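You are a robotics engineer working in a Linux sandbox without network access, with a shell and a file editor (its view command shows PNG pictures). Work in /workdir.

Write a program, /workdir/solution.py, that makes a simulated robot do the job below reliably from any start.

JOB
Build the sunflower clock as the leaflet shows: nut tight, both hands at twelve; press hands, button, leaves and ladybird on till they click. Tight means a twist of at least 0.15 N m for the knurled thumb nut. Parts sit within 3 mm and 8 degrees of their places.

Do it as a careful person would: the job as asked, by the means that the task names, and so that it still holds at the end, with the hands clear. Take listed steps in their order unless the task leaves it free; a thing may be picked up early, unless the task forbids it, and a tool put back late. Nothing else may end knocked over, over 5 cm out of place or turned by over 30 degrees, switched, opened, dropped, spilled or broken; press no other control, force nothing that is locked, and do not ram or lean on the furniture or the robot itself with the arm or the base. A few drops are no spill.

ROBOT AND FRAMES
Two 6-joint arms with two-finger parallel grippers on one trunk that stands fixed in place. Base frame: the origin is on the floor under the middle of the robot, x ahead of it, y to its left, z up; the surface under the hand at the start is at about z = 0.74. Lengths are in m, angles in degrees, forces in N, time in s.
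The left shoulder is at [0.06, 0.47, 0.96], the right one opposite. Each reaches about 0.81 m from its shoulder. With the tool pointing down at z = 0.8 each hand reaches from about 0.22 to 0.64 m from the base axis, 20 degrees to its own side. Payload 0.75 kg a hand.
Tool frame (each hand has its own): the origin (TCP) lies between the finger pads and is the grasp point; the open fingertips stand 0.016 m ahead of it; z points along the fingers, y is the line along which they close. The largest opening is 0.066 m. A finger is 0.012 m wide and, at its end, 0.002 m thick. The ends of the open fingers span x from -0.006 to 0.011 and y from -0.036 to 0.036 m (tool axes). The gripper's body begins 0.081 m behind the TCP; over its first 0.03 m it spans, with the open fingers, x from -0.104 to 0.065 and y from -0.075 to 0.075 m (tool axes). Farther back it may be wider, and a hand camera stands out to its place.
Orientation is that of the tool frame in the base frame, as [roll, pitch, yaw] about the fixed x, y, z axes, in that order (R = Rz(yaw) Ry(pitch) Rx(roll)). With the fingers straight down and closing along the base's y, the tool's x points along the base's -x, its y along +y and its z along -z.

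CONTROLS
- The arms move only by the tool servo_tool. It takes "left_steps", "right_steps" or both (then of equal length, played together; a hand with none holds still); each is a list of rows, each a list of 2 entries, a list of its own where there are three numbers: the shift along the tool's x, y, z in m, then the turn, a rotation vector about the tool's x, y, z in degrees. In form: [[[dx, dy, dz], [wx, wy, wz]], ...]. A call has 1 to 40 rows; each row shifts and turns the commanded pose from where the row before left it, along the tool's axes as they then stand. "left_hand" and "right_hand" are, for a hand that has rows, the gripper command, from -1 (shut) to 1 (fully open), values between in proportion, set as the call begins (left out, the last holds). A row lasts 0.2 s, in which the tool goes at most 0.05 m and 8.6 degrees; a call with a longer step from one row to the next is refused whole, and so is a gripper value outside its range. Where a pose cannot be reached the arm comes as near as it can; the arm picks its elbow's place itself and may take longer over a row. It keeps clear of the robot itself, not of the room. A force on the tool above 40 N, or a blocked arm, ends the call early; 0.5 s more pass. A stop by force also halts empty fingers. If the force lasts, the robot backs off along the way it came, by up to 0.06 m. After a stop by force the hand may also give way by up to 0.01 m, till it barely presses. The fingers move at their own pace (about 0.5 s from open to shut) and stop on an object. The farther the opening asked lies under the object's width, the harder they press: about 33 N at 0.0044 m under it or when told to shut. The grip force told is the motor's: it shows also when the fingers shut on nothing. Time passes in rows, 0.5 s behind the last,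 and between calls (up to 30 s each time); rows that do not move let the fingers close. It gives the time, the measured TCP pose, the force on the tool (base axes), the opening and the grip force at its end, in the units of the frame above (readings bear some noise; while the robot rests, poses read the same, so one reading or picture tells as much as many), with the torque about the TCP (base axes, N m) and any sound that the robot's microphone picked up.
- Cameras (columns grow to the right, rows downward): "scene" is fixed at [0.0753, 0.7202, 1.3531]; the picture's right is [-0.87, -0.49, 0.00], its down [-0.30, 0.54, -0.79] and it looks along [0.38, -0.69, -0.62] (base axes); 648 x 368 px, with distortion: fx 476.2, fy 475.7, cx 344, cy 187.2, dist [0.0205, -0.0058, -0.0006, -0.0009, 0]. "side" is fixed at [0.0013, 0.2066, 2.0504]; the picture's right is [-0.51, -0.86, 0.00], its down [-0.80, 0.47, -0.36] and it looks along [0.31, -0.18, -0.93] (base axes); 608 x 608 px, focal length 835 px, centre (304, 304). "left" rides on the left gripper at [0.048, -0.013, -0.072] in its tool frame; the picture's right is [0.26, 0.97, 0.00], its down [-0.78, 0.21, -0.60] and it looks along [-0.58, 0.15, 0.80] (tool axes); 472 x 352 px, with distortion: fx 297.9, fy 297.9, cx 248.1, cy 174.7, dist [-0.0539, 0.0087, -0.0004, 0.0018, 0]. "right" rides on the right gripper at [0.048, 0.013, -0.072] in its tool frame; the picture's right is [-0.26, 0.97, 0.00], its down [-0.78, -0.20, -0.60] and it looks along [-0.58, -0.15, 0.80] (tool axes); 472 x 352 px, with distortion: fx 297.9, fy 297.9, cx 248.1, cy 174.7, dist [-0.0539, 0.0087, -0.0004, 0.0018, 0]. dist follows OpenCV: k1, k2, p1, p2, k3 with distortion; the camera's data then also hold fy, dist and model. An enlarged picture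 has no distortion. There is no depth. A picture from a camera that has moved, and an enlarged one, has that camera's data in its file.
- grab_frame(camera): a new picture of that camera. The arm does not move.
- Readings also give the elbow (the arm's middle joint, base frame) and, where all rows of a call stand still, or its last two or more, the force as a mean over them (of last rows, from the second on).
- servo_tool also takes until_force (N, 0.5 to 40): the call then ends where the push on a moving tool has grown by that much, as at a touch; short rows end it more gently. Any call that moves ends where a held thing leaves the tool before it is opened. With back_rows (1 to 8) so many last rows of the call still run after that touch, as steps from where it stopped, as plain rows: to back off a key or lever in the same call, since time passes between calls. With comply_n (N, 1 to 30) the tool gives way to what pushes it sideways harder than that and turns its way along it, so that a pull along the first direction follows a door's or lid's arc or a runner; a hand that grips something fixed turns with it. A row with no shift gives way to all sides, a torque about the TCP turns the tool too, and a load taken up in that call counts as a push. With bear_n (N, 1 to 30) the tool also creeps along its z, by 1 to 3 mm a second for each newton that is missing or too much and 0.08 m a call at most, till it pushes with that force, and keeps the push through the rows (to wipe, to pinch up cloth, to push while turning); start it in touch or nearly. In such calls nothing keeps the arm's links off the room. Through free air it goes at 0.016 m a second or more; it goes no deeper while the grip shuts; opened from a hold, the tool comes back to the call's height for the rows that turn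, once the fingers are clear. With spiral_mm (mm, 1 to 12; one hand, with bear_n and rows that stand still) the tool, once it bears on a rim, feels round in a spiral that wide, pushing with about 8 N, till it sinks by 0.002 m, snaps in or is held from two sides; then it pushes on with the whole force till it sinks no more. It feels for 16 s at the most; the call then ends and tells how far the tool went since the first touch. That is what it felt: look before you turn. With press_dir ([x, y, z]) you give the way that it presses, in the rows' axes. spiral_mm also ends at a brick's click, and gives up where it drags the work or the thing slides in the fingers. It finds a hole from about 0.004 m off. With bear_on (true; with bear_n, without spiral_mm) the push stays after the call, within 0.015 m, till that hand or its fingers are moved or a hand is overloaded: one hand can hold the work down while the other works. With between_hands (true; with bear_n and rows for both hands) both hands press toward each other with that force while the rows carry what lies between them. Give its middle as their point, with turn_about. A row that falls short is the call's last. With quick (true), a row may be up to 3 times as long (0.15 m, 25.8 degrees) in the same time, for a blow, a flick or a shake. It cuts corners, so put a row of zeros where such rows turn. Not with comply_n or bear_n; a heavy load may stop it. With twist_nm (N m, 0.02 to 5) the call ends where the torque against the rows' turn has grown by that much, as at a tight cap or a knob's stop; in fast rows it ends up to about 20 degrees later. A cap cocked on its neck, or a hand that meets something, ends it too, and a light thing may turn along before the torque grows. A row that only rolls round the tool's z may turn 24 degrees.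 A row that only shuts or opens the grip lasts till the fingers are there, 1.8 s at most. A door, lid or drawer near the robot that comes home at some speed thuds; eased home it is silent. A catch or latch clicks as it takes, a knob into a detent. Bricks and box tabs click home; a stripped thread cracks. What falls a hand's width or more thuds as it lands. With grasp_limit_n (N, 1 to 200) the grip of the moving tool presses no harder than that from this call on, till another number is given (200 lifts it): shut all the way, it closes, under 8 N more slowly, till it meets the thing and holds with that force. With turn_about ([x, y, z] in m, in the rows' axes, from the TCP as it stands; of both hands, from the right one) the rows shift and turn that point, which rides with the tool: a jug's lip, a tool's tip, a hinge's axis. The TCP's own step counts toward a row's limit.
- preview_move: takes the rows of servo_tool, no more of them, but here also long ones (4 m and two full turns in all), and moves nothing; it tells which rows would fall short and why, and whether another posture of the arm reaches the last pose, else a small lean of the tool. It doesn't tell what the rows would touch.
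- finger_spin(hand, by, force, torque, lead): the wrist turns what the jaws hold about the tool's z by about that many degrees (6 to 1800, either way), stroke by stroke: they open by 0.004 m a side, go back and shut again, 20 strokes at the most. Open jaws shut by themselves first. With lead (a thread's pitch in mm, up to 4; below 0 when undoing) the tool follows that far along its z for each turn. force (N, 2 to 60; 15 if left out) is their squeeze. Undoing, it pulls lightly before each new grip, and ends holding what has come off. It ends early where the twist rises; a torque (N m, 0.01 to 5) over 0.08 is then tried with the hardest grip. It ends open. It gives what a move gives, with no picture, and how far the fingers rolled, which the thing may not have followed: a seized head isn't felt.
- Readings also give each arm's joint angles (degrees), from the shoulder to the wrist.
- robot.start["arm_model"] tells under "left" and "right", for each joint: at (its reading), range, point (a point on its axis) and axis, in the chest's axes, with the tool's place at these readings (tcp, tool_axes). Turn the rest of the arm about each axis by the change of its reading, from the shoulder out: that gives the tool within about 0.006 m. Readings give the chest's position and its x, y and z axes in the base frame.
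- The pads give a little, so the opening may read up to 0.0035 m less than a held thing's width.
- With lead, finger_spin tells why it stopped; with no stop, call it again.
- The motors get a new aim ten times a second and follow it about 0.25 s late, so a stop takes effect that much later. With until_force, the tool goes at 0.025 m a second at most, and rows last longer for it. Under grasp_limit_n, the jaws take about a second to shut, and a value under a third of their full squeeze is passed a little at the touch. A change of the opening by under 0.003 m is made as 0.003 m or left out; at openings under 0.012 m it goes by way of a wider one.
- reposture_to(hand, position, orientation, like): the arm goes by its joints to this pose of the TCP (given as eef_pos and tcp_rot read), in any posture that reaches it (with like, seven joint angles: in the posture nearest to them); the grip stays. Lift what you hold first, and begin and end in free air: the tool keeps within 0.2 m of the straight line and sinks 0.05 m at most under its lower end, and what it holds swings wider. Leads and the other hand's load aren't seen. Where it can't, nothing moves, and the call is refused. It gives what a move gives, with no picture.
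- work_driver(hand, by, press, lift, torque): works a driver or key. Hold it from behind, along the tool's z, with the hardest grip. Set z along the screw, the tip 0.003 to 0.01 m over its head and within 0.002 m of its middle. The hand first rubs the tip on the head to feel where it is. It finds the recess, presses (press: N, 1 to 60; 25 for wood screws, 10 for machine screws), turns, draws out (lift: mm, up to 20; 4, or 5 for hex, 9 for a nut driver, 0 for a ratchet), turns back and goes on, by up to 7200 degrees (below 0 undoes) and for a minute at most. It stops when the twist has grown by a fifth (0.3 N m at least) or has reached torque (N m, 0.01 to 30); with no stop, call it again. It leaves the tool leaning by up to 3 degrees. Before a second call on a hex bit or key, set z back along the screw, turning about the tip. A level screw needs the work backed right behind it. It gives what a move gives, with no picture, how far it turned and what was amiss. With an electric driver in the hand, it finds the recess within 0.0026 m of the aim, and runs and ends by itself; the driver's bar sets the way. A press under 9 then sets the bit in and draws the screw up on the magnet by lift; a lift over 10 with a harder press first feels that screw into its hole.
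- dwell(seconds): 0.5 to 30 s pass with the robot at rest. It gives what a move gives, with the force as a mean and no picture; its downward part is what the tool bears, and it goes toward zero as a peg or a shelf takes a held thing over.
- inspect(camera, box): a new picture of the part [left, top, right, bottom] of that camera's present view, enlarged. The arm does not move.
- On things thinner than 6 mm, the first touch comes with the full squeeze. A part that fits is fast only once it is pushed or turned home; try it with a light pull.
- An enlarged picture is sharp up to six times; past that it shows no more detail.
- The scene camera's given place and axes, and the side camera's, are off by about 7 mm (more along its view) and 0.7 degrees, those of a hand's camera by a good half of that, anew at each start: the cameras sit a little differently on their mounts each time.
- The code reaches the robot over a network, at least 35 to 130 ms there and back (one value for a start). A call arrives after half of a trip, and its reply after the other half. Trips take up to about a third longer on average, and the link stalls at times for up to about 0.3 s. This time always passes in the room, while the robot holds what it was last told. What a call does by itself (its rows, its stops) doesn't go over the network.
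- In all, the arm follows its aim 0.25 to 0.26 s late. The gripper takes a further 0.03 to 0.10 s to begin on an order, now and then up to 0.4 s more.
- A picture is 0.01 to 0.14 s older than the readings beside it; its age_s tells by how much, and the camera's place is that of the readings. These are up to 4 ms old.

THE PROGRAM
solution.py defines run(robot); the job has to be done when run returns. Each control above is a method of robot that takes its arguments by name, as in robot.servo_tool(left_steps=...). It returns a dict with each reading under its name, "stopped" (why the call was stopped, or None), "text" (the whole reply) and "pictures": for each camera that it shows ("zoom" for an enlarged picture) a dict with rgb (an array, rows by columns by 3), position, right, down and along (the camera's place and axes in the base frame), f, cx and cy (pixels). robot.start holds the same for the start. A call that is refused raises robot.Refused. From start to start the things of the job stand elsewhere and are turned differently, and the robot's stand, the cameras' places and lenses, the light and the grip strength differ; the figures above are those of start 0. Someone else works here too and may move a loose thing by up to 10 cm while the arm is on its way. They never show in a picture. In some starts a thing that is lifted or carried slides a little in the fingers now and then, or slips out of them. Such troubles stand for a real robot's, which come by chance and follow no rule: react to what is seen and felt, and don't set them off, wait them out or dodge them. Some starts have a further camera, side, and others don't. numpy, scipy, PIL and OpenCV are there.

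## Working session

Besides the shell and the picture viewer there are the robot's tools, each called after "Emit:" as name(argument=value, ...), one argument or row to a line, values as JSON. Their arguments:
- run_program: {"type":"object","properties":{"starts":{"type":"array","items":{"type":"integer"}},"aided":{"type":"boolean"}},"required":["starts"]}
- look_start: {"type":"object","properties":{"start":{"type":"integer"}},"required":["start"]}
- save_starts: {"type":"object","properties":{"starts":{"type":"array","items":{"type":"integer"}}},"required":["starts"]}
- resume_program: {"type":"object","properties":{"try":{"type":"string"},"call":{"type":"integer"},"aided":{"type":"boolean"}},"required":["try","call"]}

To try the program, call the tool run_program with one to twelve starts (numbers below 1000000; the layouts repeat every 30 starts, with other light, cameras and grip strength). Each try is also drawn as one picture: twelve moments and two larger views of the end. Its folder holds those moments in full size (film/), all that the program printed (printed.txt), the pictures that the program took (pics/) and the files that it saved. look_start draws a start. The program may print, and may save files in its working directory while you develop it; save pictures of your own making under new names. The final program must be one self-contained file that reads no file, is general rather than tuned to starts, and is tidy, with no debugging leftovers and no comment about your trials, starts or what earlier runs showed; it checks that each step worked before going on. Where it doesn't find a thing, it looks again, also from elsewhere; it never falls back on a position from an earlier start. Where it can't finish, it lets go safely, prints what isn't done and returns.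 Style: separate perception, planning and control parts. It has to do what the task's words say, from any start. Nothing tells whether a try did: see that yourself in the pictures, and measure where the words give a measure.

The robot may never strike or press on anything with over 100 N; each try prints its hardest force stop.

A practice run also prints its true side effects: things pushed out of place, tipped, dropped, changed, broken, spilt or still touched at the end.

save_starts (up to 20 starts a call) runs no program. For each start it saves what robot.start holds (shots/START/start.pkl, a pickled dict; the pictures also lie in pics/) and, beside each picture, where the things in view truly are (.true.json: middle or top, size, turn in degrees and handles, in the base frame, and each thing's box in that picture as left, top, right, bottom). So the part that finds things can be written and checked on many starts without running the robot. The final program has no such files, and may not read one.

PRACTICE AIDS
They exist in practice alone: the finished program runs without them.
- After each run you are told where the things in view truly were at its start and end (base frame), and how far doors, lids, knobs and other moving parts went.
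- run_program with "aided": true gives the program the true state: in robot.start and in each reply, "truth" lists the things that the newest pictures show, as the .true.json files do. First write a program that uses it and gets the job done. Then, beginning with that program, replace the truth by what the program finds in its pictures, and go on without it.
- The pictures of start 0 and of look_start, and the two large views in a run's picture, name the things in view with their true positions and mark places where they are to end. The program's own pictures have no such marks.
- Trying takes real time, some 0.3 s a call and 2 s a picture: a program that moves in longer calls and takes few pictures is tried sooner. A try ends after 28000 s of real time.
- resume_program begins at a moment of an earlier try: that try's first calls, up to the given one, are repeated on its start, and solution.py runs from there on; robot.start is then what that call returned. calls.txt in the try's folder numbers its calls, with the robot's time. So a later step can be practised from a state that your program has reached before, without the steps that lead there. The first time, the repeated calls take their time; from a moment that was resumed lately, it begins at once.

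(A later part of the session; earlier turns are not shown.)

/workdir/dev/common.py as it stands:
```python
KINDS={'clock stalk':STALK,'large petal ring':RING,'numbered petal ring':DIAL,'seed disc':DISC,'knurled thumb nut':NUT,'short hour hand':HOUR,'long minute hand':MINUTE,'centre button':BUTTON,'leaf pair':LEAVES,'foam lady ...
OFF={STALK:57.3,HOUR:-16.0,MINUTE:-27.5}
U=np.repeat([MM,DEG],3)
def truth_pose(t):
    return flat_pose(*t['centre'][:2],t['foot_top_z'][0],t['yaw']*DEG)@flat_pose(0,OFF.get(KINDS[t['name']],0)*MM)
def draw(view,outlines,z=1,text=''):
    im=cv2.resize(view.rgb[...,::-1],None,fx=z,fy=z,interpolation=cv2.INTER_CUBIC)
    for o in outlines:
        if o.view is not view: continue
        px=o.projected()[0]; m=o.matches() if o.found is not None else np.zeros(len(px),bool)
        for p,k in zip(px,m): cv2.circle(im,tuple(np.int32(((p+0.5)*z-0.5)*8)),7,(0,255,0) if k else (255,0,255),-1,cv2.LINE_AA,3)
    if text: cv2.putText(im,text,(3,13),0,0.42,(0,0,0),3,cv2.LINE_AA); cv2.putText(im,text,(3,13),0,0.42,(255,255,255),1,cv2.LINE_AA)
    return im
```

```bash
cd /workdir; cat src/10_kit.py; cat dev/x2.py; cat dev/build.sh; cat dev/x0.py
```

```text
# =============================================================================
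# The kit and the gripper (sizes in mm)
# =============================================================================

def turned(points, degrees):
    return np.asarray(points, float) @ turn(UP * degrees * DEG)[:2, :2].T


def arc(radius, start, end, count):
    angles = np.linspace(start, end, count)
    return radius * np.c_[np.cos(angles), np.sin(angles)]


def mirrored(half):
    """A petal or leaf along x from its upper edge, which starts at the tip."""
    return [(u, -v) for u, v in half[:0:-1]] + half


def house(half_width, eaves, ridge, top, bottom):
    return [(-half_width, bottom), (half_width, bottom), (half_width, eaves),
            (ridge, top), (-ridge, top), (-half_width, eaves)]


def petal_ring(petal, phase):
    outline = np.vstack([turned(petal, phase + 30 * k) for k in range(12)])
    return [Prism(outline, [house(14.7, 5.3, 5.3, 15.7, -12.7)], 0, 10.55)]


def washer(radius, hole, thickness):
    return [Prism(circle(radius), [circle(hole, 24)], 0, thickness)]


def knurled_washer():
    teeth = circle(1, 48) * np.tile([13.4, 12.5], 24)[:, None]
    return [Prism(teeth, [circle(4.65, 24)], 0, 9.75)]


def clock_hand(length, hole):
    neck = np.arcsin(4.4 / 8.9)
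    arrow = [(4.4, length - 16.9), (7.4, length - 15), (0, length), (-7.4, length - 15), (-4.4, length - 16.9)]
    return [Prism([*arrow, *arc(8.9, np.pi / 2 + neck, 2.5 * np.pi - neck, 32)], [circle(hole, 24)], 0, 8.95)]


def leaf_pair():
    leaf = mirrored([(69.1, 0), (61.5, 5.75), (54, 10), (45, 13.8), (34, 15.8), (23, 14), (15.5, 10.4), (8.5, 4.55)])
    return washer(10.35, 3.66, 11.75) + [Prism(turned(leaf, angle), [], 0.15, 11.75) for angle in (10, 190)]


SHAFT_TIP, BOSS_TOP, PEG_TIP = 94.4, 43, 30.8


def stalk_shape():
    neck = np.arcsin(15 / 46.8)
    plate = [(-15, -160), (15, -160), *arc(46.8, neck - np.pi / 2, 1.5 * np.pi - neck, 64)]
    shaft = [[(3.85, 41.3), (3.85, 64)], [(2.67, 64), (2.67, 77.8)], [(1.93, 77.8), (1.93, 88.2)],
             [(1.3, 88.2), (1.3, 92.9), (0.8, SHAFT_TIP)]]
    return ([Prism(plate, [], 0, 21.5), Prism(house(14, 5, 5.8, 14.07, -12), [], 21.5, 41.3)]
            + [Lathe(profile) for profile in shaft]
            + [Lathe([(2.93, 21.5), (2.93, 28.8), (1.44, PEG_TIP)], (0, y)) for y in (-112, -144)])


@dataclass(frozen=True)
class Pinch:
    """Where the fingertips take a part: their middle, the bearing of the tool's x axis, and the part's width there."""
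    x: float
    y: float
    z: float
    bearing: float
    width: float
    cost: float = 0.0


@dataclass(eq=False)
class Kind:
    """A part of the kit. Its frame has its origin at the foot of its hole and, once built in, the stalk's axes."""
    name: str
    colours: tuple
    solids: list
    period: int             # the turn in degrees after which it looks the same; 0 if it is round
    pinches: list
    seat: tuple = ()        # where its origin ends on the stalk
    gates: tuple = ()       # on its way down: the height of each tip or shoulder that may catch it
    clicks: bool = False
    lookalikes: tuple = ()  # other poses in which its outline is nearly the same
    thread: float = 0.0     # how far above its seat it stays until it is screwed down

    def skin(self):
        """Points spread over its upper side."""
        hull = np.vstack([solid.hull_points() for solid in self.solids])
        spacing = max(2 * MM, np.ptp(hull[:, :2], axis=0).max() / 40)
        axes = [np.arange(low + spacing / 2, high, spacing) for low, high in zip(hull.min(0)[:2], hull.max(0)[:2])]
        heights = np.arange(0.5 * MM, 0.05, 0.5 * MM)
        grid = np.stack(np.meshgrid(*axes, heights), -1).reshape(-1, len(heights), 3)
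        filled = np.any([s.contains(grid) & (heights > s.bottom) & (heights < s.top) for s in self.solids], axis=0)
        return np.c_[grid[:, 0, :2], (filled * heights).max(1) + 0.7 * MM][filled.any(1)]

    def rim(self):
        """Its skin, and points all along its upper edges."""
        edges = [solid.edges(np.array([0.3, 0, 1.0]), 3 * MM)[0] for solid in self.solids]
        return np.vstack([self.skin[::2], *edges])

    @property
    def rest(self):
        return self.seat[2] + self.thread

    @property
    def has_hub(self):
        """Whether it is held by a round hub from which arms stand out."""
        return self.clicks and self.period > 0

    @property
    def tip(self):
        """The height of its post."""
        return PEG_TIP if self.seat[1] else SHAFT_TIP

    @property
    def bite(self):
        """How far below a gate it has to be, to be surely past it."""
        return 3 if BOSS_TOP in self.gates else 1.5

    def seat_pose(self):
        return pose_of(np.array(self.seat) * MM)

    def misturn(self, yaw):
        """How far that turn is from the nearest one that looks like none."""
        return wrap(yaw, self.period * DEG) if self.period else 0.0


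def rim_pinches(width):
    return [Pinch(0, 0, 3, bearing, width) for bearing in range(0, 360, 15)]


def hub_pinches(axis, width, blind=0.0):
    """Across a hub with arms along the axis; blind is the cost of having the first arm right under the camera."""
    return [Pinch(0, 0, 3, bearing + skew, width, cost + abs(skew) / 8)
            for bearing, cost in ((axis, blind), (axis + 180, 0)) for skew in (0, -20, 20)]


def petal_pinches(phase, radius, width):
    """Across each pair of neighbouring petals, where their outer edges run parallel."""
    return [Pinch(*turned((radius, 0), bearing), 1.5, bearing, width) for bearing in range(phase, 360, 30)]


PETAL_TURNS = tuple(flat_pose(0, 0, 0, angle * DEG) for angle in range(30, 360, 30))

STALK = Kind('stalk', ('green',), stalk_shape(), 360,
             [Pinch(0, y, 5, bearing, 30, -y / 40) for y in (-72, -90, -108, -128, -150) for bearing in (90, 270)]
             + [Pinch(0, -3, 25, bearing, 28, 3) for bearing in (90, 270)]
             + [Pinch(0, 1, 25, bearing, 26, 3) for bearing in (0, 180)])
RING = Kind('large petal ring', ('orange', 'ochre'),
            petal_ring(mirrored([(81.9, 0), (72.8, 7.4), (60.7, 11.7), (49.3, 12.4), (38.4, 9.6)]), 15),
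            360, petal_pinches(0, 66, 53), (0, 0, 22), (BOSS_TOP,), lookalikes=PETAL_TURNS)
DIAL = Kind('numbered petal ring', ('yellow',),
            petal_ring(mirrored([(73.9, 0), (65.75, 7.5), (54.8, 11.65), (46, 12.3)])[:-1], 0),
            360, petal_pinches(15, 60.5, 50), (0, 0, 33), (BOSS_TOP,), lookalikes=PETAL_TURNS)
DISC = Kind('seed disc', ('brown',), washer(27.9, 4.68, 11.6), 0, rim_pinches(56), (0, 0, 44), (SHAFT_TIP, 77.8, 64))
NUT = Kind('thumb nut', ('ochre', 'white', 'yellow'), knurled_washer(), 0, rim_pinches(26), (0, 0, 56),
           (SHAFT_TIP, 77.8, 64), thread=5)
HOUR = Kind('hour hand', ('red',), clock_hand(40.9, 2.9), 360,
            hub_pinches(90, 18, 1.5) + [Pinch(0, 16, 3, bearing, 50, 15) for bearing in (0, 180)], (0, 0, 69),
            (SHAFT_TIP, 88.2, 77.8), clicks=True, lookalikes=(flat_pose(0, 32 * MM, 0, np.pi),))
MINUTE = Kind('minute hand', ('blue',), clock_hand(63.9, 2.31), 360, hub_pinches(90, 18, 1.5), (0, 0, 79),
              (SHAFT_TIP, 88.2), clicks=True, lookalikes=(flat_pose(0, 55 * MM, 0, np.pi),))
BUTTON = Kind('button', ('ochre', 'yellow'), [Lathe([(7.53, 0), (7.53, 8.9), (5.88, 11.65), (2.8, 13.5), (0.2, 13.85)])],
              0, rim_pinches(15), (0, 0, 89), (SHAFT_TIP,), clicks=True)
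LEAVES = Kind('leaf pair', ('green',), leaf_pair(), 180, hub_pinches(10, 21), (0, -112, 22), (PEG_TIP,), clicks=True)
LADYBIRD = Kind('ladybird', ('red',), [Lathe([(11.6, 0), (11.6, 9.3), (10.15, 13.4), (6.7, 16.5), (0.2, 17.6)])],
                0, rim_pinches(23), (0, -144, 22), (PEG_TIP,), clicks=True)
STEPS = (RING, DIAL, DISC, NUT, HOUR, MINUTE, BUTTON, LEAVES, LADYBIRD)
KIT = (STALK, *STEPS)
STEM_END = Pinch(0, -152, 6, 270, 30)

FULL_OPENING = 66 * MM
FINGERTIPS = np.array([4.0, 0.0, 15.0]) * MM


def box_corners(xs, ys, zs):
    return list(itertools.product(xs, ys, zs))


def finger_shape(side):
    """The blade of the finger on that side of the tool's y, with the inner face of its tip at y = 0."""
    return Block(box_corners((-0.8, 9.1), (-0.1 * side, 1.55 * side), (14,)),
                 box_corners((-14.2, 16.8), (3.5 * side, 17.9 * side), (-24,)))


def finger_root(side):
    return Block([], box_corners((-14.2, 16.8), (3.5 * side, 17.9 * side), (-24,))
                 + box_corners((-28, 27), (5 * side, 24 * side), (-62,)))


PALM = Block([], box_corners((-104, 30), (-75, 75), (-81, -130)))
CAMERA_HOUSING = Block([], box_corners((34, 66), (-28, 28), (-68, -110)))
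def experiment(robot):
    job = Job(robot); h = job.handler
    for arm in h.arms: h.calibrate(arm)
    h.survey()
    press_home = Fitting.press_home
    Fitting.press_home = lambda self: self.square_up()
    def guarded(action):
        for _ in range(3):
            if job.attempt(action): return True
            for arm in h.arms: job.attempt(h.let_go, arm)
            job.attempt(h.survey)
    guarded(lambda: h.place_stalk(RING))
    for kind in (HOUR, MINUTE, BUTTON, LEAVES, LADYBIRD):
        guarded(lambda: job.scene.parts[kind].seated or job.step(kind))
    part = job.scene.parts[LADYBIRD]
    h.ear.clicked = True
    out = []
    for variant in 'ABCABC':
        note('VARIANT', variant)
        move = h.planner.mounting(part); f = Fitting(h, part, move); arm = move.arm
        h.take(part, move, 14 if variant == 'B' else 200)
        arm.follow([arm.joints], free=False)
        before = arm.command
        if variant == 'C':
            lower = arm.joints_for(shifted(arm.pose, -MM * UP), arm.joints)
            way = unit(step_between(arm.kinematics.pose(arm.joints), arm.kinematics.pose(lower))[:3])
            arm.play([arm.STILL] * 15, bear_n=20, press_dir=way.tolist())
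            arm.rebase(arm.joints + arm.lead)
        else: arm.press(20)
        arm.picture()
        a = h.ear.clicked
        part.frame.attach(h.scene.stalk.frame); arm.set_gap(31 * MM); arm.glide(shifted(arm.pose, 0.03 * UP), 0.5)
        b = h.ear.clicked
        if not b: job.build_in(part)
        else: part.frame.local = part.on_post(22 * MM); part.check_seat(True)
        out.append(f'{variant}{a:d}{b:d}' + ('' if b else f'>{h.ear.clicked:d}'))
    print(*out)
    Dev.current = None; true_state(job)
#!/bin/bash
# usage: dev/build.sh [experiment.py]
cd /workdir
if [ -z "$1" ]; then cat src/*.py > solution.py; else cat src/*.py dev/common.py dev/hook.py "$1" > solution.py; fi
python3 -m py_compile solution.py && wc -l solution.py
def experiment(robot):
    Job.SETBACKS = 6
    job = Job(robot); job.run()
    Dev.current = None
    if Dev.truth: true_state(job)
```

```bash
cd /workdir; cat src/40_arm.py; grep -n "class Part" -A95 src/25_scene.py
```

```text
# =============================================================================
# Control: one arm with its hand and camera
# =============================================================================

def camera_pose(picture):
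    return pose_of(picture['position'], nearest_rotation(np.c_[picture['right'], picture['down'], picture['along']]))


class Ear:
    """Tells by the sounds whether the part in work is clicked home: a snap says so, and a pop takes that back."""

    def __init__(self):
        self.clicked = False

    def listen(self, reply):
        heard = ' '.join(line for line in reply['text'].splitlines() if 'heard' in line)
        for sound in re.findall('snap|click|pop', heard):
            self.clicked = sound != 'pop'


class Arm:
    """Moves one hand to true poses.

    Each joint's reading has a bias. With that known, the readings give the anchor of the frame `tool`; fits to the
    pictures correct the rest. The joints also stay behind their command, which is learned from the moves themselves.
    """
    PLAY = np.radians([0.11, 0.9, 0.33, 0.25, 0.25, 0.25])
    SAG = np.radians([0, 1.25, 0.25, 0, 0, 0])
    SPARE = np.radians([[1], [-1]])
    ROW_SHIFT, ROW_TURN, ROWS = 0.04, 7.5 * DEG, 40
    STILL = [[0, 0, 0], [0, 0, 0]]

    def __init__(self, robot, side, ear):
        start = robot.start
        self.robot, self.side, self.ear = robot, side, ear
        chest = pose_of(start['chest position'], nearest_rotation(np.array(start['chest axes']).T))
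        self.kinematics = Kinematics(start['arm_model'][side], chest)
        lens = start['pictures'][side]
        self.focal, self.centre = lens['f'], np.array([lens['cx'], lens['cy']])
        self.picture_size = np.array(lens['rgb'].shape[1::-1])
        self.joints = self.kinematics.zero
        self.tool = Frame(np.eye(4))
        self.reset(np.zeros(6))
        self.camera = Frame(inverse(self.read_pose(start)) @ camera_pose(lens), self.tool)
        self.fingers = {s: Body([finger_shape(s), finger_root(s)], Frame(np.eye(4), self.tool)) for s in (-1, 1)}
        self.bodies = [Body([PALM], self.tool), *self.fingers.values()]
        self.note(start)
        self.lead, self.slack = -self.SAG, self.PLAY
        self.command = self.joints + self.lead

    # -- readings ---------------------------------------------------------------------------------------------------

    def read_pose(self, reply):
        angles = reply[f'{self.side}_tcp_rot']
        return pose_of(reply[f'{self.side}_eef_pos'], Rotation.from_euler('xyz', angles, degrees=True).as_matrix())

    def note(self, reply):
        self.reply = reply
        self.ear.listen(reply)
        self.gap = reply[f'{self.side}_finger_gap']
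        for side, finger in self.fingers.items():
            finger.frame.local = flat_pose(0, side * self.gap / 2)
        coarse = np.radians(reply[f'{self.side}_joint angles'])[self.kinematics.real]
        self.joints = self.kinematics.solve(self.read_pose(reply), coarse)
        self.tool.local, self.tool.anchor = self.true_pose(self.joints), self.kinematics.pose(self.joints + self.bias)

    def reset(self, bias):
        """Sets the bias and drops the correction, which holds only near the posture in which it was measured."""
        self.bias = bias
        self.tool.local = self.tool.anchor = self.kinematics.pose(self.joints + bias)

    def correction(self):
        return self.tool.local @ inverse(self.tool.anchor)

    def true_pose(self, joints):
        return self.correction() @ self.kinematics.pose(joints + self.bias)

    def joints_for(self, pose, near=None):
        """The joint readings at which the tool truly has that pose, or comes nearest to it."""
        pose = inverse(self.correction()) @ pose
        near = self.kinematics.rough_posture(pose) if near is None else near + self.bias
        return self.kinematics.solve(pose, near, self.kinematics.limits + self.bias + self.SPARE) - self.bias

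    def as_read(self, pose):
        """About how the tool's pose reads when it truly is that one."""
        joints = self.kinematics.rough_posture(pose)
        return self.kinematics.pose(joints - self.bias) @ inverse(self.kinematics.pose(joints)) @ pose

    @property
    def pose(self):
        return self.tool.local

    def picture(self, points=None):
        """A picture, taken at rest, that is enlarged to the given points."""
        self.note(self.robot.dwell(seconds=0.5))
        full = self.picture_size
        corner, size = np.zeros(2), full
        if points is not None:
            local = apply(inverse(self.camera.world()), points)
            pixels = self.centre + self.focal * local[:, :2] / np.maximum(local[:, 2:], 0.01)
            low, high = np.clip([pixels.min(0), pixels.max(0)], 0, full)
            size = full * np.clip(((high - low) / full).max(), 1 / 6, 1)
            corner = np.clip((low + high - size) / 2, 0, full - size)
        box = [int(round(value)) for value in (*corner, *(corner + size))]
        return View(self.robot.inspect(camera=self.side, box=box)['pictures']['zoom'], self.camera)

    # -- moves ------------------------------------------------------------------------------------------------------

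    def rows(self, commands, pace=1.0):
        """The rows that take the command through these joint angles, rounded as the robot does, so that no error adds up."""
        rows, pose = [], self.kinematics.pose(self.command)
        for command in commands:
            step = step_between(pose, self.kinematics.pose(command))
            count = max(norm(step[:3]) / self.ROW_SHIFT, norm(step[3:]) / self.ROW_TURN,
                        np.abs(command - self.command).max() / self.ROW_TURN) / pace
            for joints in np.linspace(self.command, command, int(count) + 2)[1:]:
                step = step_between(pose, self.kinematics.pose(joints))
                rows.append([step[:3].round(4).tolist(), np.degrees(step[3:]).round(2).tolist()])
                pose = nudge(pose, np.r_[rows[-1][0], np.radians(rows[-1][1])])
            self.command = command
        return rows

    def rebase(self, command):
        """Sets the command anew: rows go on from it, and the robot moves it when it presses or cannot reach."""
        pose, posture = self.kinematics.pose(command), np.array(self.reply[f'{self.side}_joint angles'], float)
        posture[self.kinematics.real] = np.degrees(command)
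        angles = Rotation.from_matrix(pose[:3, :3]).as_euler('xyz', degrees=True)
        with contextlib.suppress(self.robot.Refused):
            self.note(self.robot.reposture_to(hand=self.side, position=pose[:3, 3].tolist(),
                                              orientation=angles.tolist(), like=posture.tolist()))
        self.command = command

    def play(self, rows, **options):
        """Plays the rows; returns whether they all ran as given."""
        for first in range(0, len(rows), self.ROWS):
            self.note(self.robot.servo_tool(**{f'{self.side}_steps': rows[first:first + self.ROWS]}, **options))
            if self.reply['stopped']:
                self.command = self.joints
                return False
            if 'out of reach' in self.reply['text']:
                self.rebase(self.joints + self.lead)
                return False
        return True

    def follow(self, path, pace=1.0, free=True, **options):
        """Goes through these joint angles.

        A joint that is to move is commanded ahead by its slack; one that is not rests in the middle of it. In free
        air, what the joints fall short by is made up for next time.
        """
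        commands, before, ways = [], self.joints, np.zeros(6)
        for joints in path:
            moving = np.abs(joints - before) > 0.04 * DEG
            ways, before = np.where(moving, np.sign(joints - before), ways), np.where(moving, joints, before)
            commands.append(joints + self.lead + ways * self.slack)
        ran = self.play(self.rows(commands, pace), **options)
        if ran and free:
            short = np.clip(path[-1] - self.joints, -DEG, DEG)
            self.lead = np.clip(self.lead + self.SAG + 0.4 * short, -0.7 * DEG, 0.7 * DEG) - self.SAG
            self.slack = np.clip(self.slack + 0.12 * short * ways, 0.6 * self.PLAY, 1.5 * self.PLAY)
        return ran

    def line(self, pose, start=None):
        """The joint angles along the straight way to the pose."""
        path = [self.joints if start is None else start]
        origin = self.true_pose(path[0])
        step = step_between(origin, pose)
        for share in np.linspace(0, 1, int(norm(step[:3]) / 0.03) + 2)[1:]:
            path.append(self.joints_for(nudge(origin, step * share), path[-1]))
        return path[1:]

    def glide(self, pose, pace=1.0, free=True):
        return self.follow(self.line(pose), pace, free)

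    # -- fine moves of a point that is given in the tool's frame --------------------------------------------------------

    def levers(self, point):
        """How the point moves with each joint."""
        pose, jacobian = self.kinematics.forward(self.joints + self.bias)
        return jacobian[:3] + np.cross(jacobian[3:].T, pose[:3, :3] @ point).T

    def dip_way(self, point):
        """How the point moves for each metre that the shoulder alone lowers it."""
        lever = self.levers(point)[:, 1]
        return -lever / lever[2]

    def dip(self, point, depth, free=True):
        """Lowers the point by the shoulder alone, which leaves out the scatter of the other joints."""
        self.follow([self.joints - np.eye(6)[1] * depth / self.levers(point)[2, 1]], 0.06, free)

    def wrist_step(self, point, shift):
        """The step of the two wrist joints, which are the finest, that shifts the point sideways."""
        return np.r_[0, 0, 0, np.linalg.solve(self.levers(point)[:2, 3:5], shift[:2]), 0]

    def settle(self, goal, point, sideways, upward):
        """Brings the point to where the goal has it, within these tolerances, in as many moves as that takes."""
        for count in range(12):
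            miss = apply(goal, point) - apply(self.pose, point)
            askew = norm(turn_vector(inverse(goal) @ self.pose)) > (1.5 + 0.2 * count) * DEG
            if askew or norm(miss[:2]) > 4 * MM or abs(miss[2]) > 12 * MM:
                self.glide(goal, 0.25)
            elif abs(miss[2]) > upward:
                self.dip(point, -miss[2])
            elif norm(miss[:2]) > sideways:
                self.follow([self.joints + self.wrist_step(point, miss)])
            else:
                return
            if self.reply['stopped']:
                return

    def feel(self, point, shift, reach, sink):
        """Rubs the point to and fro in a star about a shifted middle, under the push of a dip, till it has sunk."""
        middle, floor = self.command + self.wrist_step(point, shift), apply(self.pose, point)[2] - sink
        for angle in np.array([0, 90, 45, 135]) * DEG:
            step = self.wrist_step(point, reach * heading(angle))
            step += np.sign(step) * self.slack
            self.play(self.rows([middle + share * step for share in (0, 1, 0, -1, 0)], 0.06))
            if self.reply['stopped'] or apply(self.pose, point)[2] < floor:
                return

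    # -- turning, pressing and gripping -------------------------------------------------------------------------------

    def roll_to(self, angle, **options):
        """Rolls the hand to that reading of the last joint, while the wrist keeps the fingertips' middle in place."""
        count = int(abs(angle - self.joints[5]) / (0.97 * self.ROW_TURN)) + 1
        middle, path = apply(self.pose, FINGERTIPS), np.linspace(self.joints, np.r_[self.joints[:5], angle], count + 1)
        path = [joints + self.wrist_step(FINGERTIPS, middle - apply(self.true_pose(joints), FINGERTIPS)) for joints in path]
        self.follow(path[1:], free=False, **options)

    def press(self, force):
        """Presses straight down with that force, and lets up again."""
        lower = self.joints_for(shifted(self.pose, -MM * UP), self.joints)
        way = unit(step_between(self.kinematics.pose(self.joints), self.kinematics.pose(lower))[:3])
        before = self.command
        self.play([self.STILL] * 15, bear_n=force, press_dir=way.tolist())
        self.rebase(before)

    def set_gap(self, gap):
        self.play([self.STILL] * 2, **{f'{self.side}_hand': float(np.clip(2 * gap / FULL_OPENING - 1, -1, 1))})

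    def grip(self, force=200):
        self.play([self.STILL] * 2, **{f'{self.side}_hand': -1.0}, grasp_limit_n=force)
7:class Part(Body):
8-    """A part of the kit. Its frame rides on nothing while it lies loose, else on a hand or on the stalk."""
9-    NOWHERE = pose_of((0, 0, -1))
10-
11-    def __init__(self, kind):
12-        super().__init__(kind.solids, Frame(self.NOWHERE))
13-        self.kind = kind
14-        self.certainty = 0.0
15-
16-    @property
17-    def pose(self):
18-        return self.frame.world()
19-
20-    @property
21-    def loose(self):
22-        return self.frame.parent is None
23-
24-    @property
25-    def seated(self):
26-        return self.frame.anchor is not None
27-
28-    def forget(self):
29-        self.frame.attach(None)
30-        self.frame.local, self.certainty = self.NOWHERE, 0.0
31-
32-    def lay_flat(self):
33-        self.frame.attach(None)
34-        self.frame.local = flat_pose(*self.pose[:2, 3], TABLE_Z, yaw_of(self.pose))
35-
36-    def on_post(self, height):
37-        """Its pose on the stalk at that height, if it is centred and level."""
38-        return flat_pose(*self.kind.seat_pose()[:2, 3], height, yaw_of(self.frame.local))
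39-
40-    def swivels(self):
41-        """Starts for a fit, in case a part with a hub has turned about that: its hub alone would bear a wrong turn out."""
42-        angles = np.setdiff1d(np.arange(-36, 37, 6), 0) if self.kind.has_hub else ()
43-        return [{self.frame: self.frame.local @ flat_pose(0, 0, 0, angle * DEG)} for angle in angles]
44-
45-    def lies_right(self, leeway):
46-        """Whether the part lies on its post as the leaflet shows, and at most so many mm too high."""
47-        pose = self.frame.local
48-        offset = (pose - self.on_post(self.kind.rest * MM))[:3, 3] / MM
49-        return (norm(offset[:2]) < 2.2 and -2.5 < offset[2] < leeway and abs(self.kind.misturn(yaw_of(pose))) < 7 * DEG
50-                and tilt_of(pose) < (3.5 if self.radius > 0.025 else 7) * DEG)
51-
52-    def check_seat(self, clicked):
53-        """Counts the part as seated if it lies right, and returns that. One that has not clicked stands a little proud."""
54-        sits = self.lies_right(0.7 if self.kind.clicks and not clicked else 1.8)
55-        self.frame.anchor = self.on_post(self.kind.rest * MM) if sits else None
56-        return sits
57-
58-
59-def is_askew(pose):
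60-    return tilt_of(pose) > 4 * DEG
61-
62-
63-def is_aloft(pose):
64-    """Whether a loose part at that pose lies on or against another thing."""
65-    return pose[2, 3] > TABLE_Z + 5 * MM or is_askew(pose)
66-
67-
68-def along_sight(eye, point, height):
69-    """The point at that height above the table that lies behind or before the given one."""
70-    return eye + (point - eye) * (TABLE_Z + height - eye[2]) / (point[2] - eye[2])
71-
72-
73-@dataclass
74-class Sighting:
75-    """Where a hand saw a loose part."""
76-    arm: object
77-    joints: np.ndarray
78-    part: Part
79-    relative: np.ndarray    # the part's pose in the tool's frame
80-    certainty: float
81-    maybe_aloft: bool
82-
83-    def pose(self, bias):
84-        return self.arm.kinematics.pose(self.joints + bias) @ self.relative
85-
86-    def place(self):
87-        """The part's pose. One that lies on the table is where the line of sight meets that."""
88-        pose = self.pose(self.arm.bias)
89-        if self.maybe_aloft and is_aloft(pose):
90-            return pose
91-        eye = apply(pose @ inverse(self.relative), self.arm.camera.local[:3, 3])
92-        return flat_pose(*along_sight(eye, pose[:3, 3], 0), yaw_of(pose))
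93-
94-
95-def joint_biases(arms, sightings):
96-    """How far each joint's reading is off, so that all sightings of a part have it flat on the table, at one place."""
97-    parts = list(dict.fromkeys(sighting.part for sighting in sightings))
98-    noise = np.r_[1.5, 1.5, 1, 0.5, 0.5, 0.3] * np.repeat([MM, DEG], 3)
99-
100-    def residuals(values):
101-        biases, places = dict(zip(arms, values[:12].reshape(2, 6))), dict(zip(parts, values[12:].reshape(-1, 3)))
102-        misses = []
```

```bash
cd /workdir; head -c 600 runs/039_start16/log.txt; echo; grep -n -i -E "hour|!!" runs/039_start16/log.txt | head -60 | cut -c1-220; cat dev/show.sh
```

```text
[1]   . servo_ l 2 {'left_hand': 1.0} t 1.00 F [-1.9, 0.8, -0.9] [-0.39, 0.5, -0.75] M [-0.03, -0.09, -0.01] gap 65.90  
[3]   ~ calibrate_f 1.00 tries 2
[4]   . servo_ l 2 {'left_hand': -0.24} t 3.30 F [-1.0, 0.2, -0.4] [-0.58, 0.32, -0.79] M [-0.03, -0.09, 0.0] gap 25.00  
[6]   ~ calibrate_f 0.99 tries 1
[7]   . servo_ r 2 {'right_hand': 1.0} t 5.30 F [2.2, 3.8, 1.2] [2.44, 3.24, 1.84] M [-0.05, 0.02, 0.02] gap 65.90  
[9]   ~ calibrate_f 0.98 tries 2
[10]   . servo_ r 2 {'right_hand': -0.24} t 7.60 F [2.5, 3.4, 1.3] [2.01, 2.84, 1.26] M [-0.03, 0.07, 0.03] gap 25.40  
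[12]   ~ calibrate_f 
30:[201]    found stal 0.94/8 larg 0.96/10 numb 0.96/8 seed 0.95/10 thum 0.85/7 hour 0.93/7 minu 0.99/6 butt 1.00/7 leaf 0.88/9 lady 0.96/9 offsets [ 0.8  0.4  0.2 -3.3  2.4 -1.4] [ 0.8  0.1  0.3 -0.9  0.4 -3.6]
63:[232] >> relay hour hand
64:[232] >> take hour hand right tilt 0 cost 1.9
68:[237]   ~ sight_hour 0.90 tries 1
71:[242]   ~ sight_hour 0.91 tries 1
78:[249]   ~ sight_hour 0.91 tries 1
80:[252]   ~ sight_hour 0.69 tries 1
82:[255]   ~ sight_held_hour 0.91 tries 1
86:[259]   ~ sight_held_hour 0.77 tries 1
88:[259] >> set_down hour hand right tilt 0 cost 1.9
92:[264]   ~ sight_hour 0.90 tries 1
121:[293] >> step hour hand
122:[293] >> place_stalk hour hand
123:[293] >> take hour hand right tilt 0 cost 0.4
129:[300]   ~ sight_hour 0.92 tries 1
132:[305]   ~ sight_hour 0.93 tries 1
135:[308]   ~ sight_hour 0.87 tries 1
137:[311]   ~ sight_hour 0.84 tries 1
139:[314]   ~ sight_held_hour 0.80 tries 1
144:[319]   ~ sight_held_hour 0.85 tries 1
147:[321] >> post_lookout left hour hand 
152:[330]   ~ watch_hour+stalk 0.85 0.84 0.70 0.69 tries 5
161:[339]   ~ watch_hour+stalk 0.79 0.81 0.75 0.64 tries 1
164:[344]   ~ watch_hour+stalk 0.81 0.82 0.78 0.63 tries 1
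172:[351]   ~ watch_hour+stalk 0.81 0.82 0.81 0.60 tries 14
175:[356]   ~ watch_hour+stalk 0.78 0.78 0.80 0.58 tries 14
183:[363]   ~ watch_hour+stalk 0.84 0.82 0.81 0.59 tries 14
187:[368]   ~ watch_hour+stalk 0.83 0.80 0.80 0.66 tries 1
190:[373]   ~ watch_hour+stalk 0.82 0.82 0.85 0.72 tries 1
195:[378]   ~ watch_hour+stalk 0.85 0.81 0.88 0.72 tries 1
200:[384]   ~ watch_hour+stalk 0.85 0.85 0.84 0.74 tries 4
202:[384] >> inspect_seat hour hand
203:[384] >> post_lookout left hour hand 
208:[389] >> post_lookout right hour hand 
213:[398]   ~ watch_hour+stalk 0.85 0.80 0.95 0.73 tries 4
215:[398] >> take hour hand right tilt 0 cost 0.4
222:[407]   ~ watch_hour+stalk 0.87 0.94 tries 4
227:[412]   ~ watch_hour+stalk 0.86 0.92 tries 4
239:[424]   ~ watch_hour+stalk 0.85 0.87 tries 4
243:[429]   ~ watch_hour+stalk 0.82 0.86 tries 4
245:[429] >> post_lookout left hour hand 
250:[438]   ~ watch_hour+stalk 0.83 0.82 0.78 0.74 tries 5
257:[443]   ~ watch_hour+stalk 0.82 0.77 0.87 0.72 tries 1
262:[449]   ~ watch_hour+stalk 0.86 0.81 0.88 0.74 tries 4
264:[449] >> inspect_seat hour hand
265:[449] >> post_lookout left hour hand 
270:[454] >> post_lookout right hour hand 
275:[463]   ~ watch_hour+stalk 0.84 0.80 0.93 0.71 tries 4
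277:[463] >> take hour hand left tilt 0 cost 0.4
284:[472]   ~ watch_hour+stalk 0.88 0.95 tries 4
289:[477]   ~ watch_hour+stalk 0.88 0.91 tries 4
295:[483]   ~ watch_hour+stalk 0.87 0.83 tries 4
299:[488]   ~ watch_hour+stalk 0.88 0.79 tries 4
301:[488] >> post_lookout right hour hand 
306:[497]   ~ watch_hour+stalk 0.87 0.84 0.87 0.79 tries 5
313:[502]   ~ watch_hour+stalk 0.83 0.62 0.84 0.64 tries 1
318:[508]   ~ watch_hour+stalk 0.82 0.85 0.91 0.80 tries 4
320:[508] >> inspect_seat hour hand
321:[508] >> post_lookout left hour hand 
326:[513] >> post_lookout right hour hand 
#!/bin/bash
# usage: show.sh run from to [a|s]   a = all lines, s = short (no fit lines)
awk -F'[][]' -v a=$2 -v b=$3 '$2>=a && $2<=b' /workdir/runs/$1/log.txt | case "$4" in a) cat;; s) grep -v '  ~ ' | awk '!/  \. / || /STOP|heard|reach|bear_n/';; *) awk '!/  \. / || /STOP|heard|reach|bear_n/';; esac | sed 's/  */ /g; s/\[ /[/g; s/ \]/]/g' | cut -c1-${W:-170}
```

```bash
cd /workdir; dev/show.sh 039_start16 378 510 a | head -90; cat dev/hook.py | head -120
```

```text
[378] ~ watch_hour+stalk 0.85 0.81 0.88 0.72 tries 1
[378] at [-0.4 -0.4 1.3 -0.4 0.2 -0.1] h 70.3 corr [0.9 0.3 0.7 -0.2 -0.1 0.2] [-0.9 -0.9 0.6 0.1 0.2 -0.1]
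[378] >> release
[379] . servo_ r 2 {'right_hand': -0.21} t 370.70 F [4.1, 7.1, -1.3] [3.77, 7.27, -0.85] M [-0.08, 0.06, 0.0] gap 25.70 
[380] . servo_ r 2 t 371.70 F [0.0, -0.1, -3.4] M [0.13, -0.02, 0.0] gap 25.70 
[384] ~ watch_hour+stalk 0.85 0.85 0.84 0.74 tries 4
[384] on post [-0. -0.4 71.] yaw 1.6 tilt 5.6
[384] >> inspect_seat hour hand
[384] >> post_lookout left hour hand 
[385] . servo_ l 2 {'left_hand': 1.0} t 375.40 F [0.5, -0.6, 0.5] [-0.19, 0.25, -0.01] M [0.03, 0.03, -0.01] gap 65.90 
[386] . repost l 0 {'hand': 'left', 'position': [0.2081853469767198, 0.19277651744140586, 0.8812300278808626], 'orientation': [-176.8341166765953, 23.307050481942838, 123
[387] . servo_ l 3 t 377.50 F [-0.5, 0.1, 1.7] M [0.08, 0.06, -0.05] gap 65.90 
[389] ~ sight_stalk 0.93 tries 1
[389] >> post_lookout right hour hand 
[390] . servo_ r 2 {'right_hand': 1.0} t 379.80 F [1.3, 2.4, -2.1] [1.34, 2.06, -2.02] M [0.06, 0.0, 0.01] gap 65.90 
[391] . repost r 0 {'hand': 'right', 'position': [0.30868120134686766, 0.021510706798028634, 0.8756405536774854], 'orientation': [179.6181685831452, -3.1714374973093813, 
[392] . servo_ r 29 t 387.10 F [0.7, 0.9, 1.0] M [-0.08, 0.06, -0.04] gap 65.90 
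[394] ~ sight_stalk 0.89 tries 1
[398] ~ watch_hour+stalk 0.85 0.80 0.95 0.73 tries 4
[398] on post [-0.1 -0.3 70.9] yaw 1.1 tilt 5.8
[398] >> take hour hand right tilt 0 cost 0.4
[399] . repost l 0 {'hand': 'left', 'position': [0.20981184074075593, 0.1931483189027819, 0.8817781651098865], 'orientation': [-176.9002985427198, 23.833179887268912, 123
[400] . servo_ l 19 t 396.50 F [0.6, 0.0, -2.6] M [-0.02, -0.15, -0.01] gap 65.90 
[401] . repost r 0 {'hand': 'right', 'position': [0.21640293599543978, -0.15590676825997118, 0.8877483642422792], 'orientation': [177.88186244445347, 22.704932244274016, 
[402] . servo_ r 26 t 403.10 F [-4.2, -6.1, -0.1] M [0.07, -0.07, 0.05] gap 65.90 
[403] . servo_ r 2 {'right_hand': 0.09} t 404.20 F [-1.8, -4.8, -0.1] [-3.1, -4.97, -0.63] M [0.07, 0.0, 0.01] gap 35.90 
[405] ~ sight_stalk 0.92 tries 1
[407] ~ watch_hour+stalk 0.87 0.94 tries 4
[407] on post [-0.1 -0.5 71.3] yaw 1.5 tilt 5.4
[408] . servo_ r 6 t 408.50 F [-0.4, 1.1, 1.1] M [-0.13, 0.01, 0.04] gap 35.90 
[408] settled [-0.7 -0.6 -1.5] 0.4
[410] ~ sight_stalk 0.93 tries 1
[412] ~ watch_hour+stalk 0.86 0.92 tries 4
[412] on post [-0.1 -0.5 71.1] yaw 1.5 tilt 5.6
[413] . servo_ r 3 t 412.20 F [0.4, 0.7, 2.7] M [-0.06, 0.09, 0.01] gap 35.90 
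[414] . servo_ r 1 t 413.30 F [2.1, 3.7, -0.6] M [-0.07, -0.01, 0.02] gap 35.90 
[415] . servo_ r 1 t 414.00 F [1.2, 2.5, -0.1] M [-0.07, 0.11, -0.05] gap 35.90 
[416] . servo_ r 1 t 414.80 F [1.4, 1.8, -0.4] M [0.12, -0.06, 0.03] gap 35.90 
[417] . servo_ r 1 t 415.50 F [0.7, 3.2, 0.2] M [0.07, -0.07, 0.01] gap 35.90 
[418] . servo_ r 1 t 416.30 F [-0.8, -0.2, 0.1] M [0.05, -0.09, -0.04] gap 35.90 
[419] . servo_ r 1 t 417.00 F [1.8, 2.6, 0.8] M [-0.08, 0.08, 0.0] gap 35.90 
[420] . servo_ r 1 t 417.80 F [0.2, -0.3, 0.5] M [0.09, -0.08, 0.01] gap 35.90 
[420] settled [0. 0.1 -0.6] 0.4
[422] ~ sight_stalk 0.88 tries 1
[424] ~ watch_hour+stalk 0.85 0.87 tries 4
[424] on post [-0.1 -0.5 71.] yaw 1.6 tilt 5.5
[425] . servo_ r 2 {'right_hand': -1.0, 'grasp_limit_n': 200} t 421.50 F [1.4, 3.2, 0.5] [1.4, 2.4, -0.29] M [-0.06, -0.03, 0.01] gap 16.80 
[427] ~ sight_stalk 0.90 tries 1
[429] ~ watch_hour+stalk 0.82 0.86 tries 4
[429] on post [0.1 -0.4 71.] yaw 1.9 tilt 5.0
[429] >> post_lookout left hour hand 
[430] . servo_ l 2 {'left_hand': 1.0} t 424.90 F [1.3, 0.0, -0.3] [0.78, 0.18, -0.14] M [0.04, -0.04, 0.03] gap 65.90 
[431] . repost l 0 {'hand': 'left', 'position': [0.3095916410931844, 0.4941144031855924, 1.0613974933771142], 'orientation': [-177.52246534836937, -4.341456717282385, -17
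[432] . servo_ l 19 t 430.20 F [1.4, -0.4, 1.9] M [0.08, 0.03, -0.04] gap 65.90 
[434] ~ sight_stalk 0.92 tries 1
[438] ~ watch_hour+stalk 0.83 0.82 0.78 0.74 tries 5
[438] at [0.1 -0.4 2.2 -5. 0.3 2.] h 71.2 corr [0.6 0.3 0.8 -0.2 -0.1 0.2] [-1. -0.8 0.9 0. 0.2 -0.1]
[438] gate 94 end
[438] gate 88 end
[438] gate 78 end
[438] >> lower
[439] . servo_ r 4 t 435.60 F [-4.2, -7.4, 3.5] M [0.08, -0.03, 0.01] gap 16.80 
[443] ~ watch_hour+stalk 0.82 0.77 0.87 0.72 tries 1
[443] at [-0.4 -0.4 1.2 -0.4 -0. -0.] h 70.2 corr [0.8 -0. 0.8 -0.2 -0.1 0.2] [-1. -1.1 0.8 0.1 0.2 -0.]
[443] >> release
[444] . servo_ r 2 {'right_hand': -0.21} t 439.10 F [-0.5, -0.8, 0.4] [-1.32, -2.02, 1.44] M [-0.06, 0.04, -0.02] gap 25.70 
[445] . servo_ r 3 t 440.40 F [1.2, 1.7, -2.1] M [0.04, -0.05, -0.01] gap 25.70 
[449] ~ watch_hour+stalk 0.86 0.81 0.88 0.74 tries 4
[449] on post [0. -0.4 71.] yaw 1.5 tilt 5.6
[449] >> inspect_seat hour hand
[449] >> post_lookout left hour hand 
[450] . servo_ l 2 {'left_hand': 1.0} t 444.10 F [0.3, 1.2, 1.7] [-0.19, 0.45, 1.25] M [0.06, 0.0, 0.0] gap 65.90 
[451] . repost l 0 {'hand': 'left', 'position': [0.20829595444694082, 0.19255210032101322, 0.8805942169701249], 'orientation': [-176.58954292393727, 23.41787283367804, 12
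[452] . servo_ l 3 t 446.20 F [-0.4, -0.8, 1.7] M [0.01, 0.05, 0.03] gap 65.90 
[454] ~ sight_stalk 0.91 tries 1
[454] >> post_lookout right hour hand 
[455] . servo_ r 2 {'right_hand': 1.0} t 448.50 F [2.3, 3.6, -1.8] [1.71, 3.67, -1.56] M [-0.04, 0.09, -0.01] gap 65.90 
[456] . repost r 0 {'hand': 'right', 'position': [0.30967078769778256, 0.02462238508896053, 0.8785462836050174], 'orientation': [179.89434689449118, -4.141913812425243, 9
[457] . servo_ r 29 t 456.00 F [1.0, 1.6, 1.6] M [-0.08, 0.1, 0.01] gap 65.90 
[459] ~ sight_stalk 0.90 tries 1
[463] ~ watch_hour+stalk 0.84 0.80 0.93 0.71 tries 4
[463] on post [-0. -0.3 70.9] yaw 0.9 tilt 5.7
[463] >> take hour hand left tilt 0 cost 0.4
[464] . repost r 0 {'hand': 'right', 'position': [0.2156099834578728, -0.15717116211793833, 0.8851501011586574], 'orientation': [177.81325815629435, 22.321684254308785, -
[465] . servo_ r 20 t 465.50 F [-0.5, -0.6, -2.6] M [-0.04, -0.12, 0.01] gap 65.90 
[466] . repost l 0 {'hand': 'left', 'position': [0.2112975830410575, 0.19500508754411688, 0.8840654176451832], 'orientation': [-176.9251177678111, 23.74128466816758, 123.
[467] . servo_ l 16 t 470.10 F [-3.2, 6.6, -0.8] M [-0.14, -0.02, 0.02] gap 65.90 
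[468] . servo_ l 2 {'left_hand': 0.09} t 471.20 F [-2.7, 5.0, -0.9] [-3.11, 6.56, -0.55] M [-0.04, -0.04, 0.01] gap 35.90 
[470] ~ sight_stalk 0.92 tries 1
[472] ~ watch_hour+stalk 0.88 0.95 tries 4


# ---- development hook ----
import os, pickle, time, sys, traceback
np.set_printoptions(precision=2, suppress=True, linewidth=220)
class Dev:
    calls = 0; truth = {}; log = None; images = 0; job = None; overlays = True; shots = None
def note(*words):
    print(f'[{Dev.calls}]', *[f'{w:.2f}' if isinstance(w, float) else w for w in words], file=Dev.log, flush=True)
class Spy:
    def __init__(self, robot):
        self.robot = robot; self.start = robot.start; self.Refused = robot.Refused; self.absorb(robot.start)
    def absorb(self, r):
        for t in r.get('truth') or []: Dev.truth[t['name']] = dict(t, call=Dev.calls)
    def __getattr__(self, name):
        def call(**kw):
            Dev.calls += 1
            r = getattr(self.robot, name)(**kw); self.absorb(r)
            if name == 'inspect' and Dev.shots is not None:
                Dev.shots.append(dict(r['pictures']['zoom'], rgb=cv2.imencode('.png', r['pictures']['zoom']['rgb'])[1]))
            if name == 'dwell' and Dev.shots is not None:
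                Dev.shots.append({k: v for k, v in r.items() if k not in ('pictures', 'truth')})
            if name in ('dwell', 'inspect') and 'heard' in r['text']: note('  .', name, [l for l in r['text'].split('\n') if 'heard' in l])
            if name not in ('inspect', 'grab_frame', 'dwell'):
                side = kw.get('hand') or ('left' if 'left_steps' in kw else 'right')
                opts = {k: (round(v, 2) if isinstance(v, float) else v) for k, v in kw.items() if 'steps' not in k}
                extra = [l for l in r['text'].split('\n') if not l.startswith(('left_', 'right_', 'clock', 'chest', 'left joints', 'right joints'))]
                note('  .', name[:6], side[0], len(kw.get(side + '_steps', [])), opts or '', 't', r.get('clock'), 'F', r.get(side + '_contact_force'),
                     r.get(side + '_mean force', ''), 'M', r.get(side + '_moment'), 'gap', r.get(side + '_finger_gap') * 1e3, 'STOP ' + r['stopped'] if r['stopped'] else '', ' | '.join(extra))
            return r
        return call
def _picture(fit, label):
    return np.hstack([draw(v, fit.outlines, 1, f'{Dev.calls} {label} ' + ' '.join(f'{fit.support(g, v)[0]:.2f}' for g in fit.groups)) for v in fit.views])
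def _overlay(fit, label):
    Dev.images += 1
    if Dev.overlays: cv2.imwrite(f'ov/{Dev.calls:04d}_{Dev.images:04d}_{label}.jpg', _picture(fit, label), [1, 88])
_keep = Fit.keep
def _spy_keep(self, *a, **k):
    names = '+'.join(g[0].kind.name.split()[0] if hasattr(g[0], 'kind') else 'f' for g in self.groups)
    label = sys._getframe(1).f_code.co_name + '_' + names
    _overlay(self, label); shares = ' '.join(f'{self.support(g, v)[0]:.2f}' for v in self.views for g in self.groups)
    kept = _keep(self, *a, **k)
    note('  ~' if kept else '  ? FAILED', label, shares, 'tries', getattr(self, 'rounds', 0))
    return kept
Fit.keep = _spy_keep
_refine = Fit.refine
def _spy_refine(self, *a):
    self.rounds = getattr(self, 'rounds', 0) + 1
    return _refine(self, *a)
Fit.refine = _spy_refine
def _traced(cls, name):
    f = getattr(cls, name)
    def g(self, *a, **k):
        words = [x.kind.name if isinstance(x, Part) else x.name if isinstance(x, Kind) else x.side if isinstance(x, Arm) else
                 f'{x.arm.side} tilt {np.arccos(-x.hold[2, 2]) / DEG:.0f} cost {x.cost:.1f}' if isinstance(x, Move) else '' for x in a]
        note('>>', name, *words)
        try: return f(self, *a, **k)
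        except Setback as e:
            if not hasattr(e, 'told'): note('!! setback', name, e); e.told = True
            raise
    setattr(cls, name, g)
_follow = Arm.follow; MOVES = []
def _spy_follow(self, path, pace=1.0, free=True, **k):
    b, c = self.joints.copy(), self.command.copy(); ran = _follow(self, path, pace, free, **k)
    MOVES.append(dict(call=Dev.calls, side=self.side, before=b, c0=c, path=np.array(path), command=self.command.copy(), after=self.joints.copy(), free=free, ran=ran, pace=pace, lead=self.lead.copy()))
    return ran
Arm.follow = _spy_follow
def compare(job, kinds=None):
    for name, t in Dev.truth.items():
        if name in KINDS and (kinds is None or KINDS[name] in kinds):
            p = job.scene.parts.get(KINDS[name])
            if p is None: note('   missing', name); continue
            d = step_between(truth_pose(t), p.pose) / U; per = p.kind.period
            note('   ', name, f'cert {p.certainty:.2f}', (p.pose[:3, 3] - truth_pose(t)[:3, 3]) / MM, f'{wrap(d[5], per) if per else 0:.1f}', 'at', t['call'], t['centre'], t['foot_top_z'], 'tilt', t['tilt'])
import io
def dumps(thing):
    solids = {id(k.solids): i for i, k in enumerate(KIT)}
    class P(pickle.Pickler):
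        def persistent_id(self, o):
            if isinstance(o, Kind): return ('kind', KIT.index(o))
            if isinstance(o, list) and id(o) in solids: return ('solids', solids[id(o)])
            if isinstance(o, Spy) or type(o).__name__ == 'Replay': return ('robot', 0)
            if isinstance(o, ColourView): return ('none', 0)
            if isinstance(o, type) and o.__name__ == 'Refused': return ('refused', 0)
            if isinstance(o, dict) and 'clock' in o and 'text' in o: return ('reply', repr({k: v for k, v in o.items() if k in ('stopped', 'text')}))
            if isinstance(o, type) and globals().get(o.__name__) is o and o.__module__ == Job.__module__: return ('class', o.__name__)
        def reducer_override(self, o):
            if type(o).__module__ == Job.__module__ and not isinstance(o, type) and not callable(o): return (object.__new__, (type(o),), o.__dict__)
            return NotImplemented
    f = io.BytesIO(); P(f).dump(thing); return f.getvalue()
def loads(data, robot):
    class Q(pickle.Unpickler):
        def persistent_load(self, k):
            return {'kind': lambda: KIT[k[1]], 'solids': lambda: KIT[k[1]].solids, 'robot': lambda: robot, 'none': lambda: None, 'refused': lambda: robot.Refused, 'reply': lambda: eval(k[1]), 'class': lambda: globals()[k[1]]}[k[0]]()
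    return Q(io.BytesIO(data)).load()
def checkpoint(job, name):
    open(f'state_{Dev.calls:04d}_{name}.pkl', 'wb').write(dumps(job))
def restore(path, robot):
    Dev.calls = int(os.path.basename(path).split('_')[1])
    return loads(open(path, 'rb').read(), robot)
def _recorded(name):
    f = getattr(Scene, name)
    def g(self, *a, **k):
        if Dev.shots is not None: return f(self, *a, **k)
        state = dumps((self, a, k)); Dev.shots = []; first = Dev.calls + 1
        try: return f(self, *a, **k)
        finally:
            what = next((x.kind.name.split()[0] for x in a if isinstance(x, Part)), '')
            pickle.dump((name, state, Dev.shots, dict(Dev.truth)), open(f'rec/{first:04d}_{name}_{what}.pkl', 'wb')); Dev.shots = None
    setattr(Scene, name, g)
def _after(cls, name, fn):
    f = getattr(cls, name)
    def g(self, *a, **k):
        try: return f(self, *a, **k)
        finally: fn(self, *a)
    setattr(cls, name, g)
def true_state(job):
    job.handler.arms[0].robot.grab_frame(camera='scene')
    T = {KINDS[n]: t for n, t in Dev.truth.items() if n in KINDS}
    if STALK not in T: return
```

```bash
cd /workdir; dev/build.sh dev/x0.py
```

```text
2612 solution.py
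```

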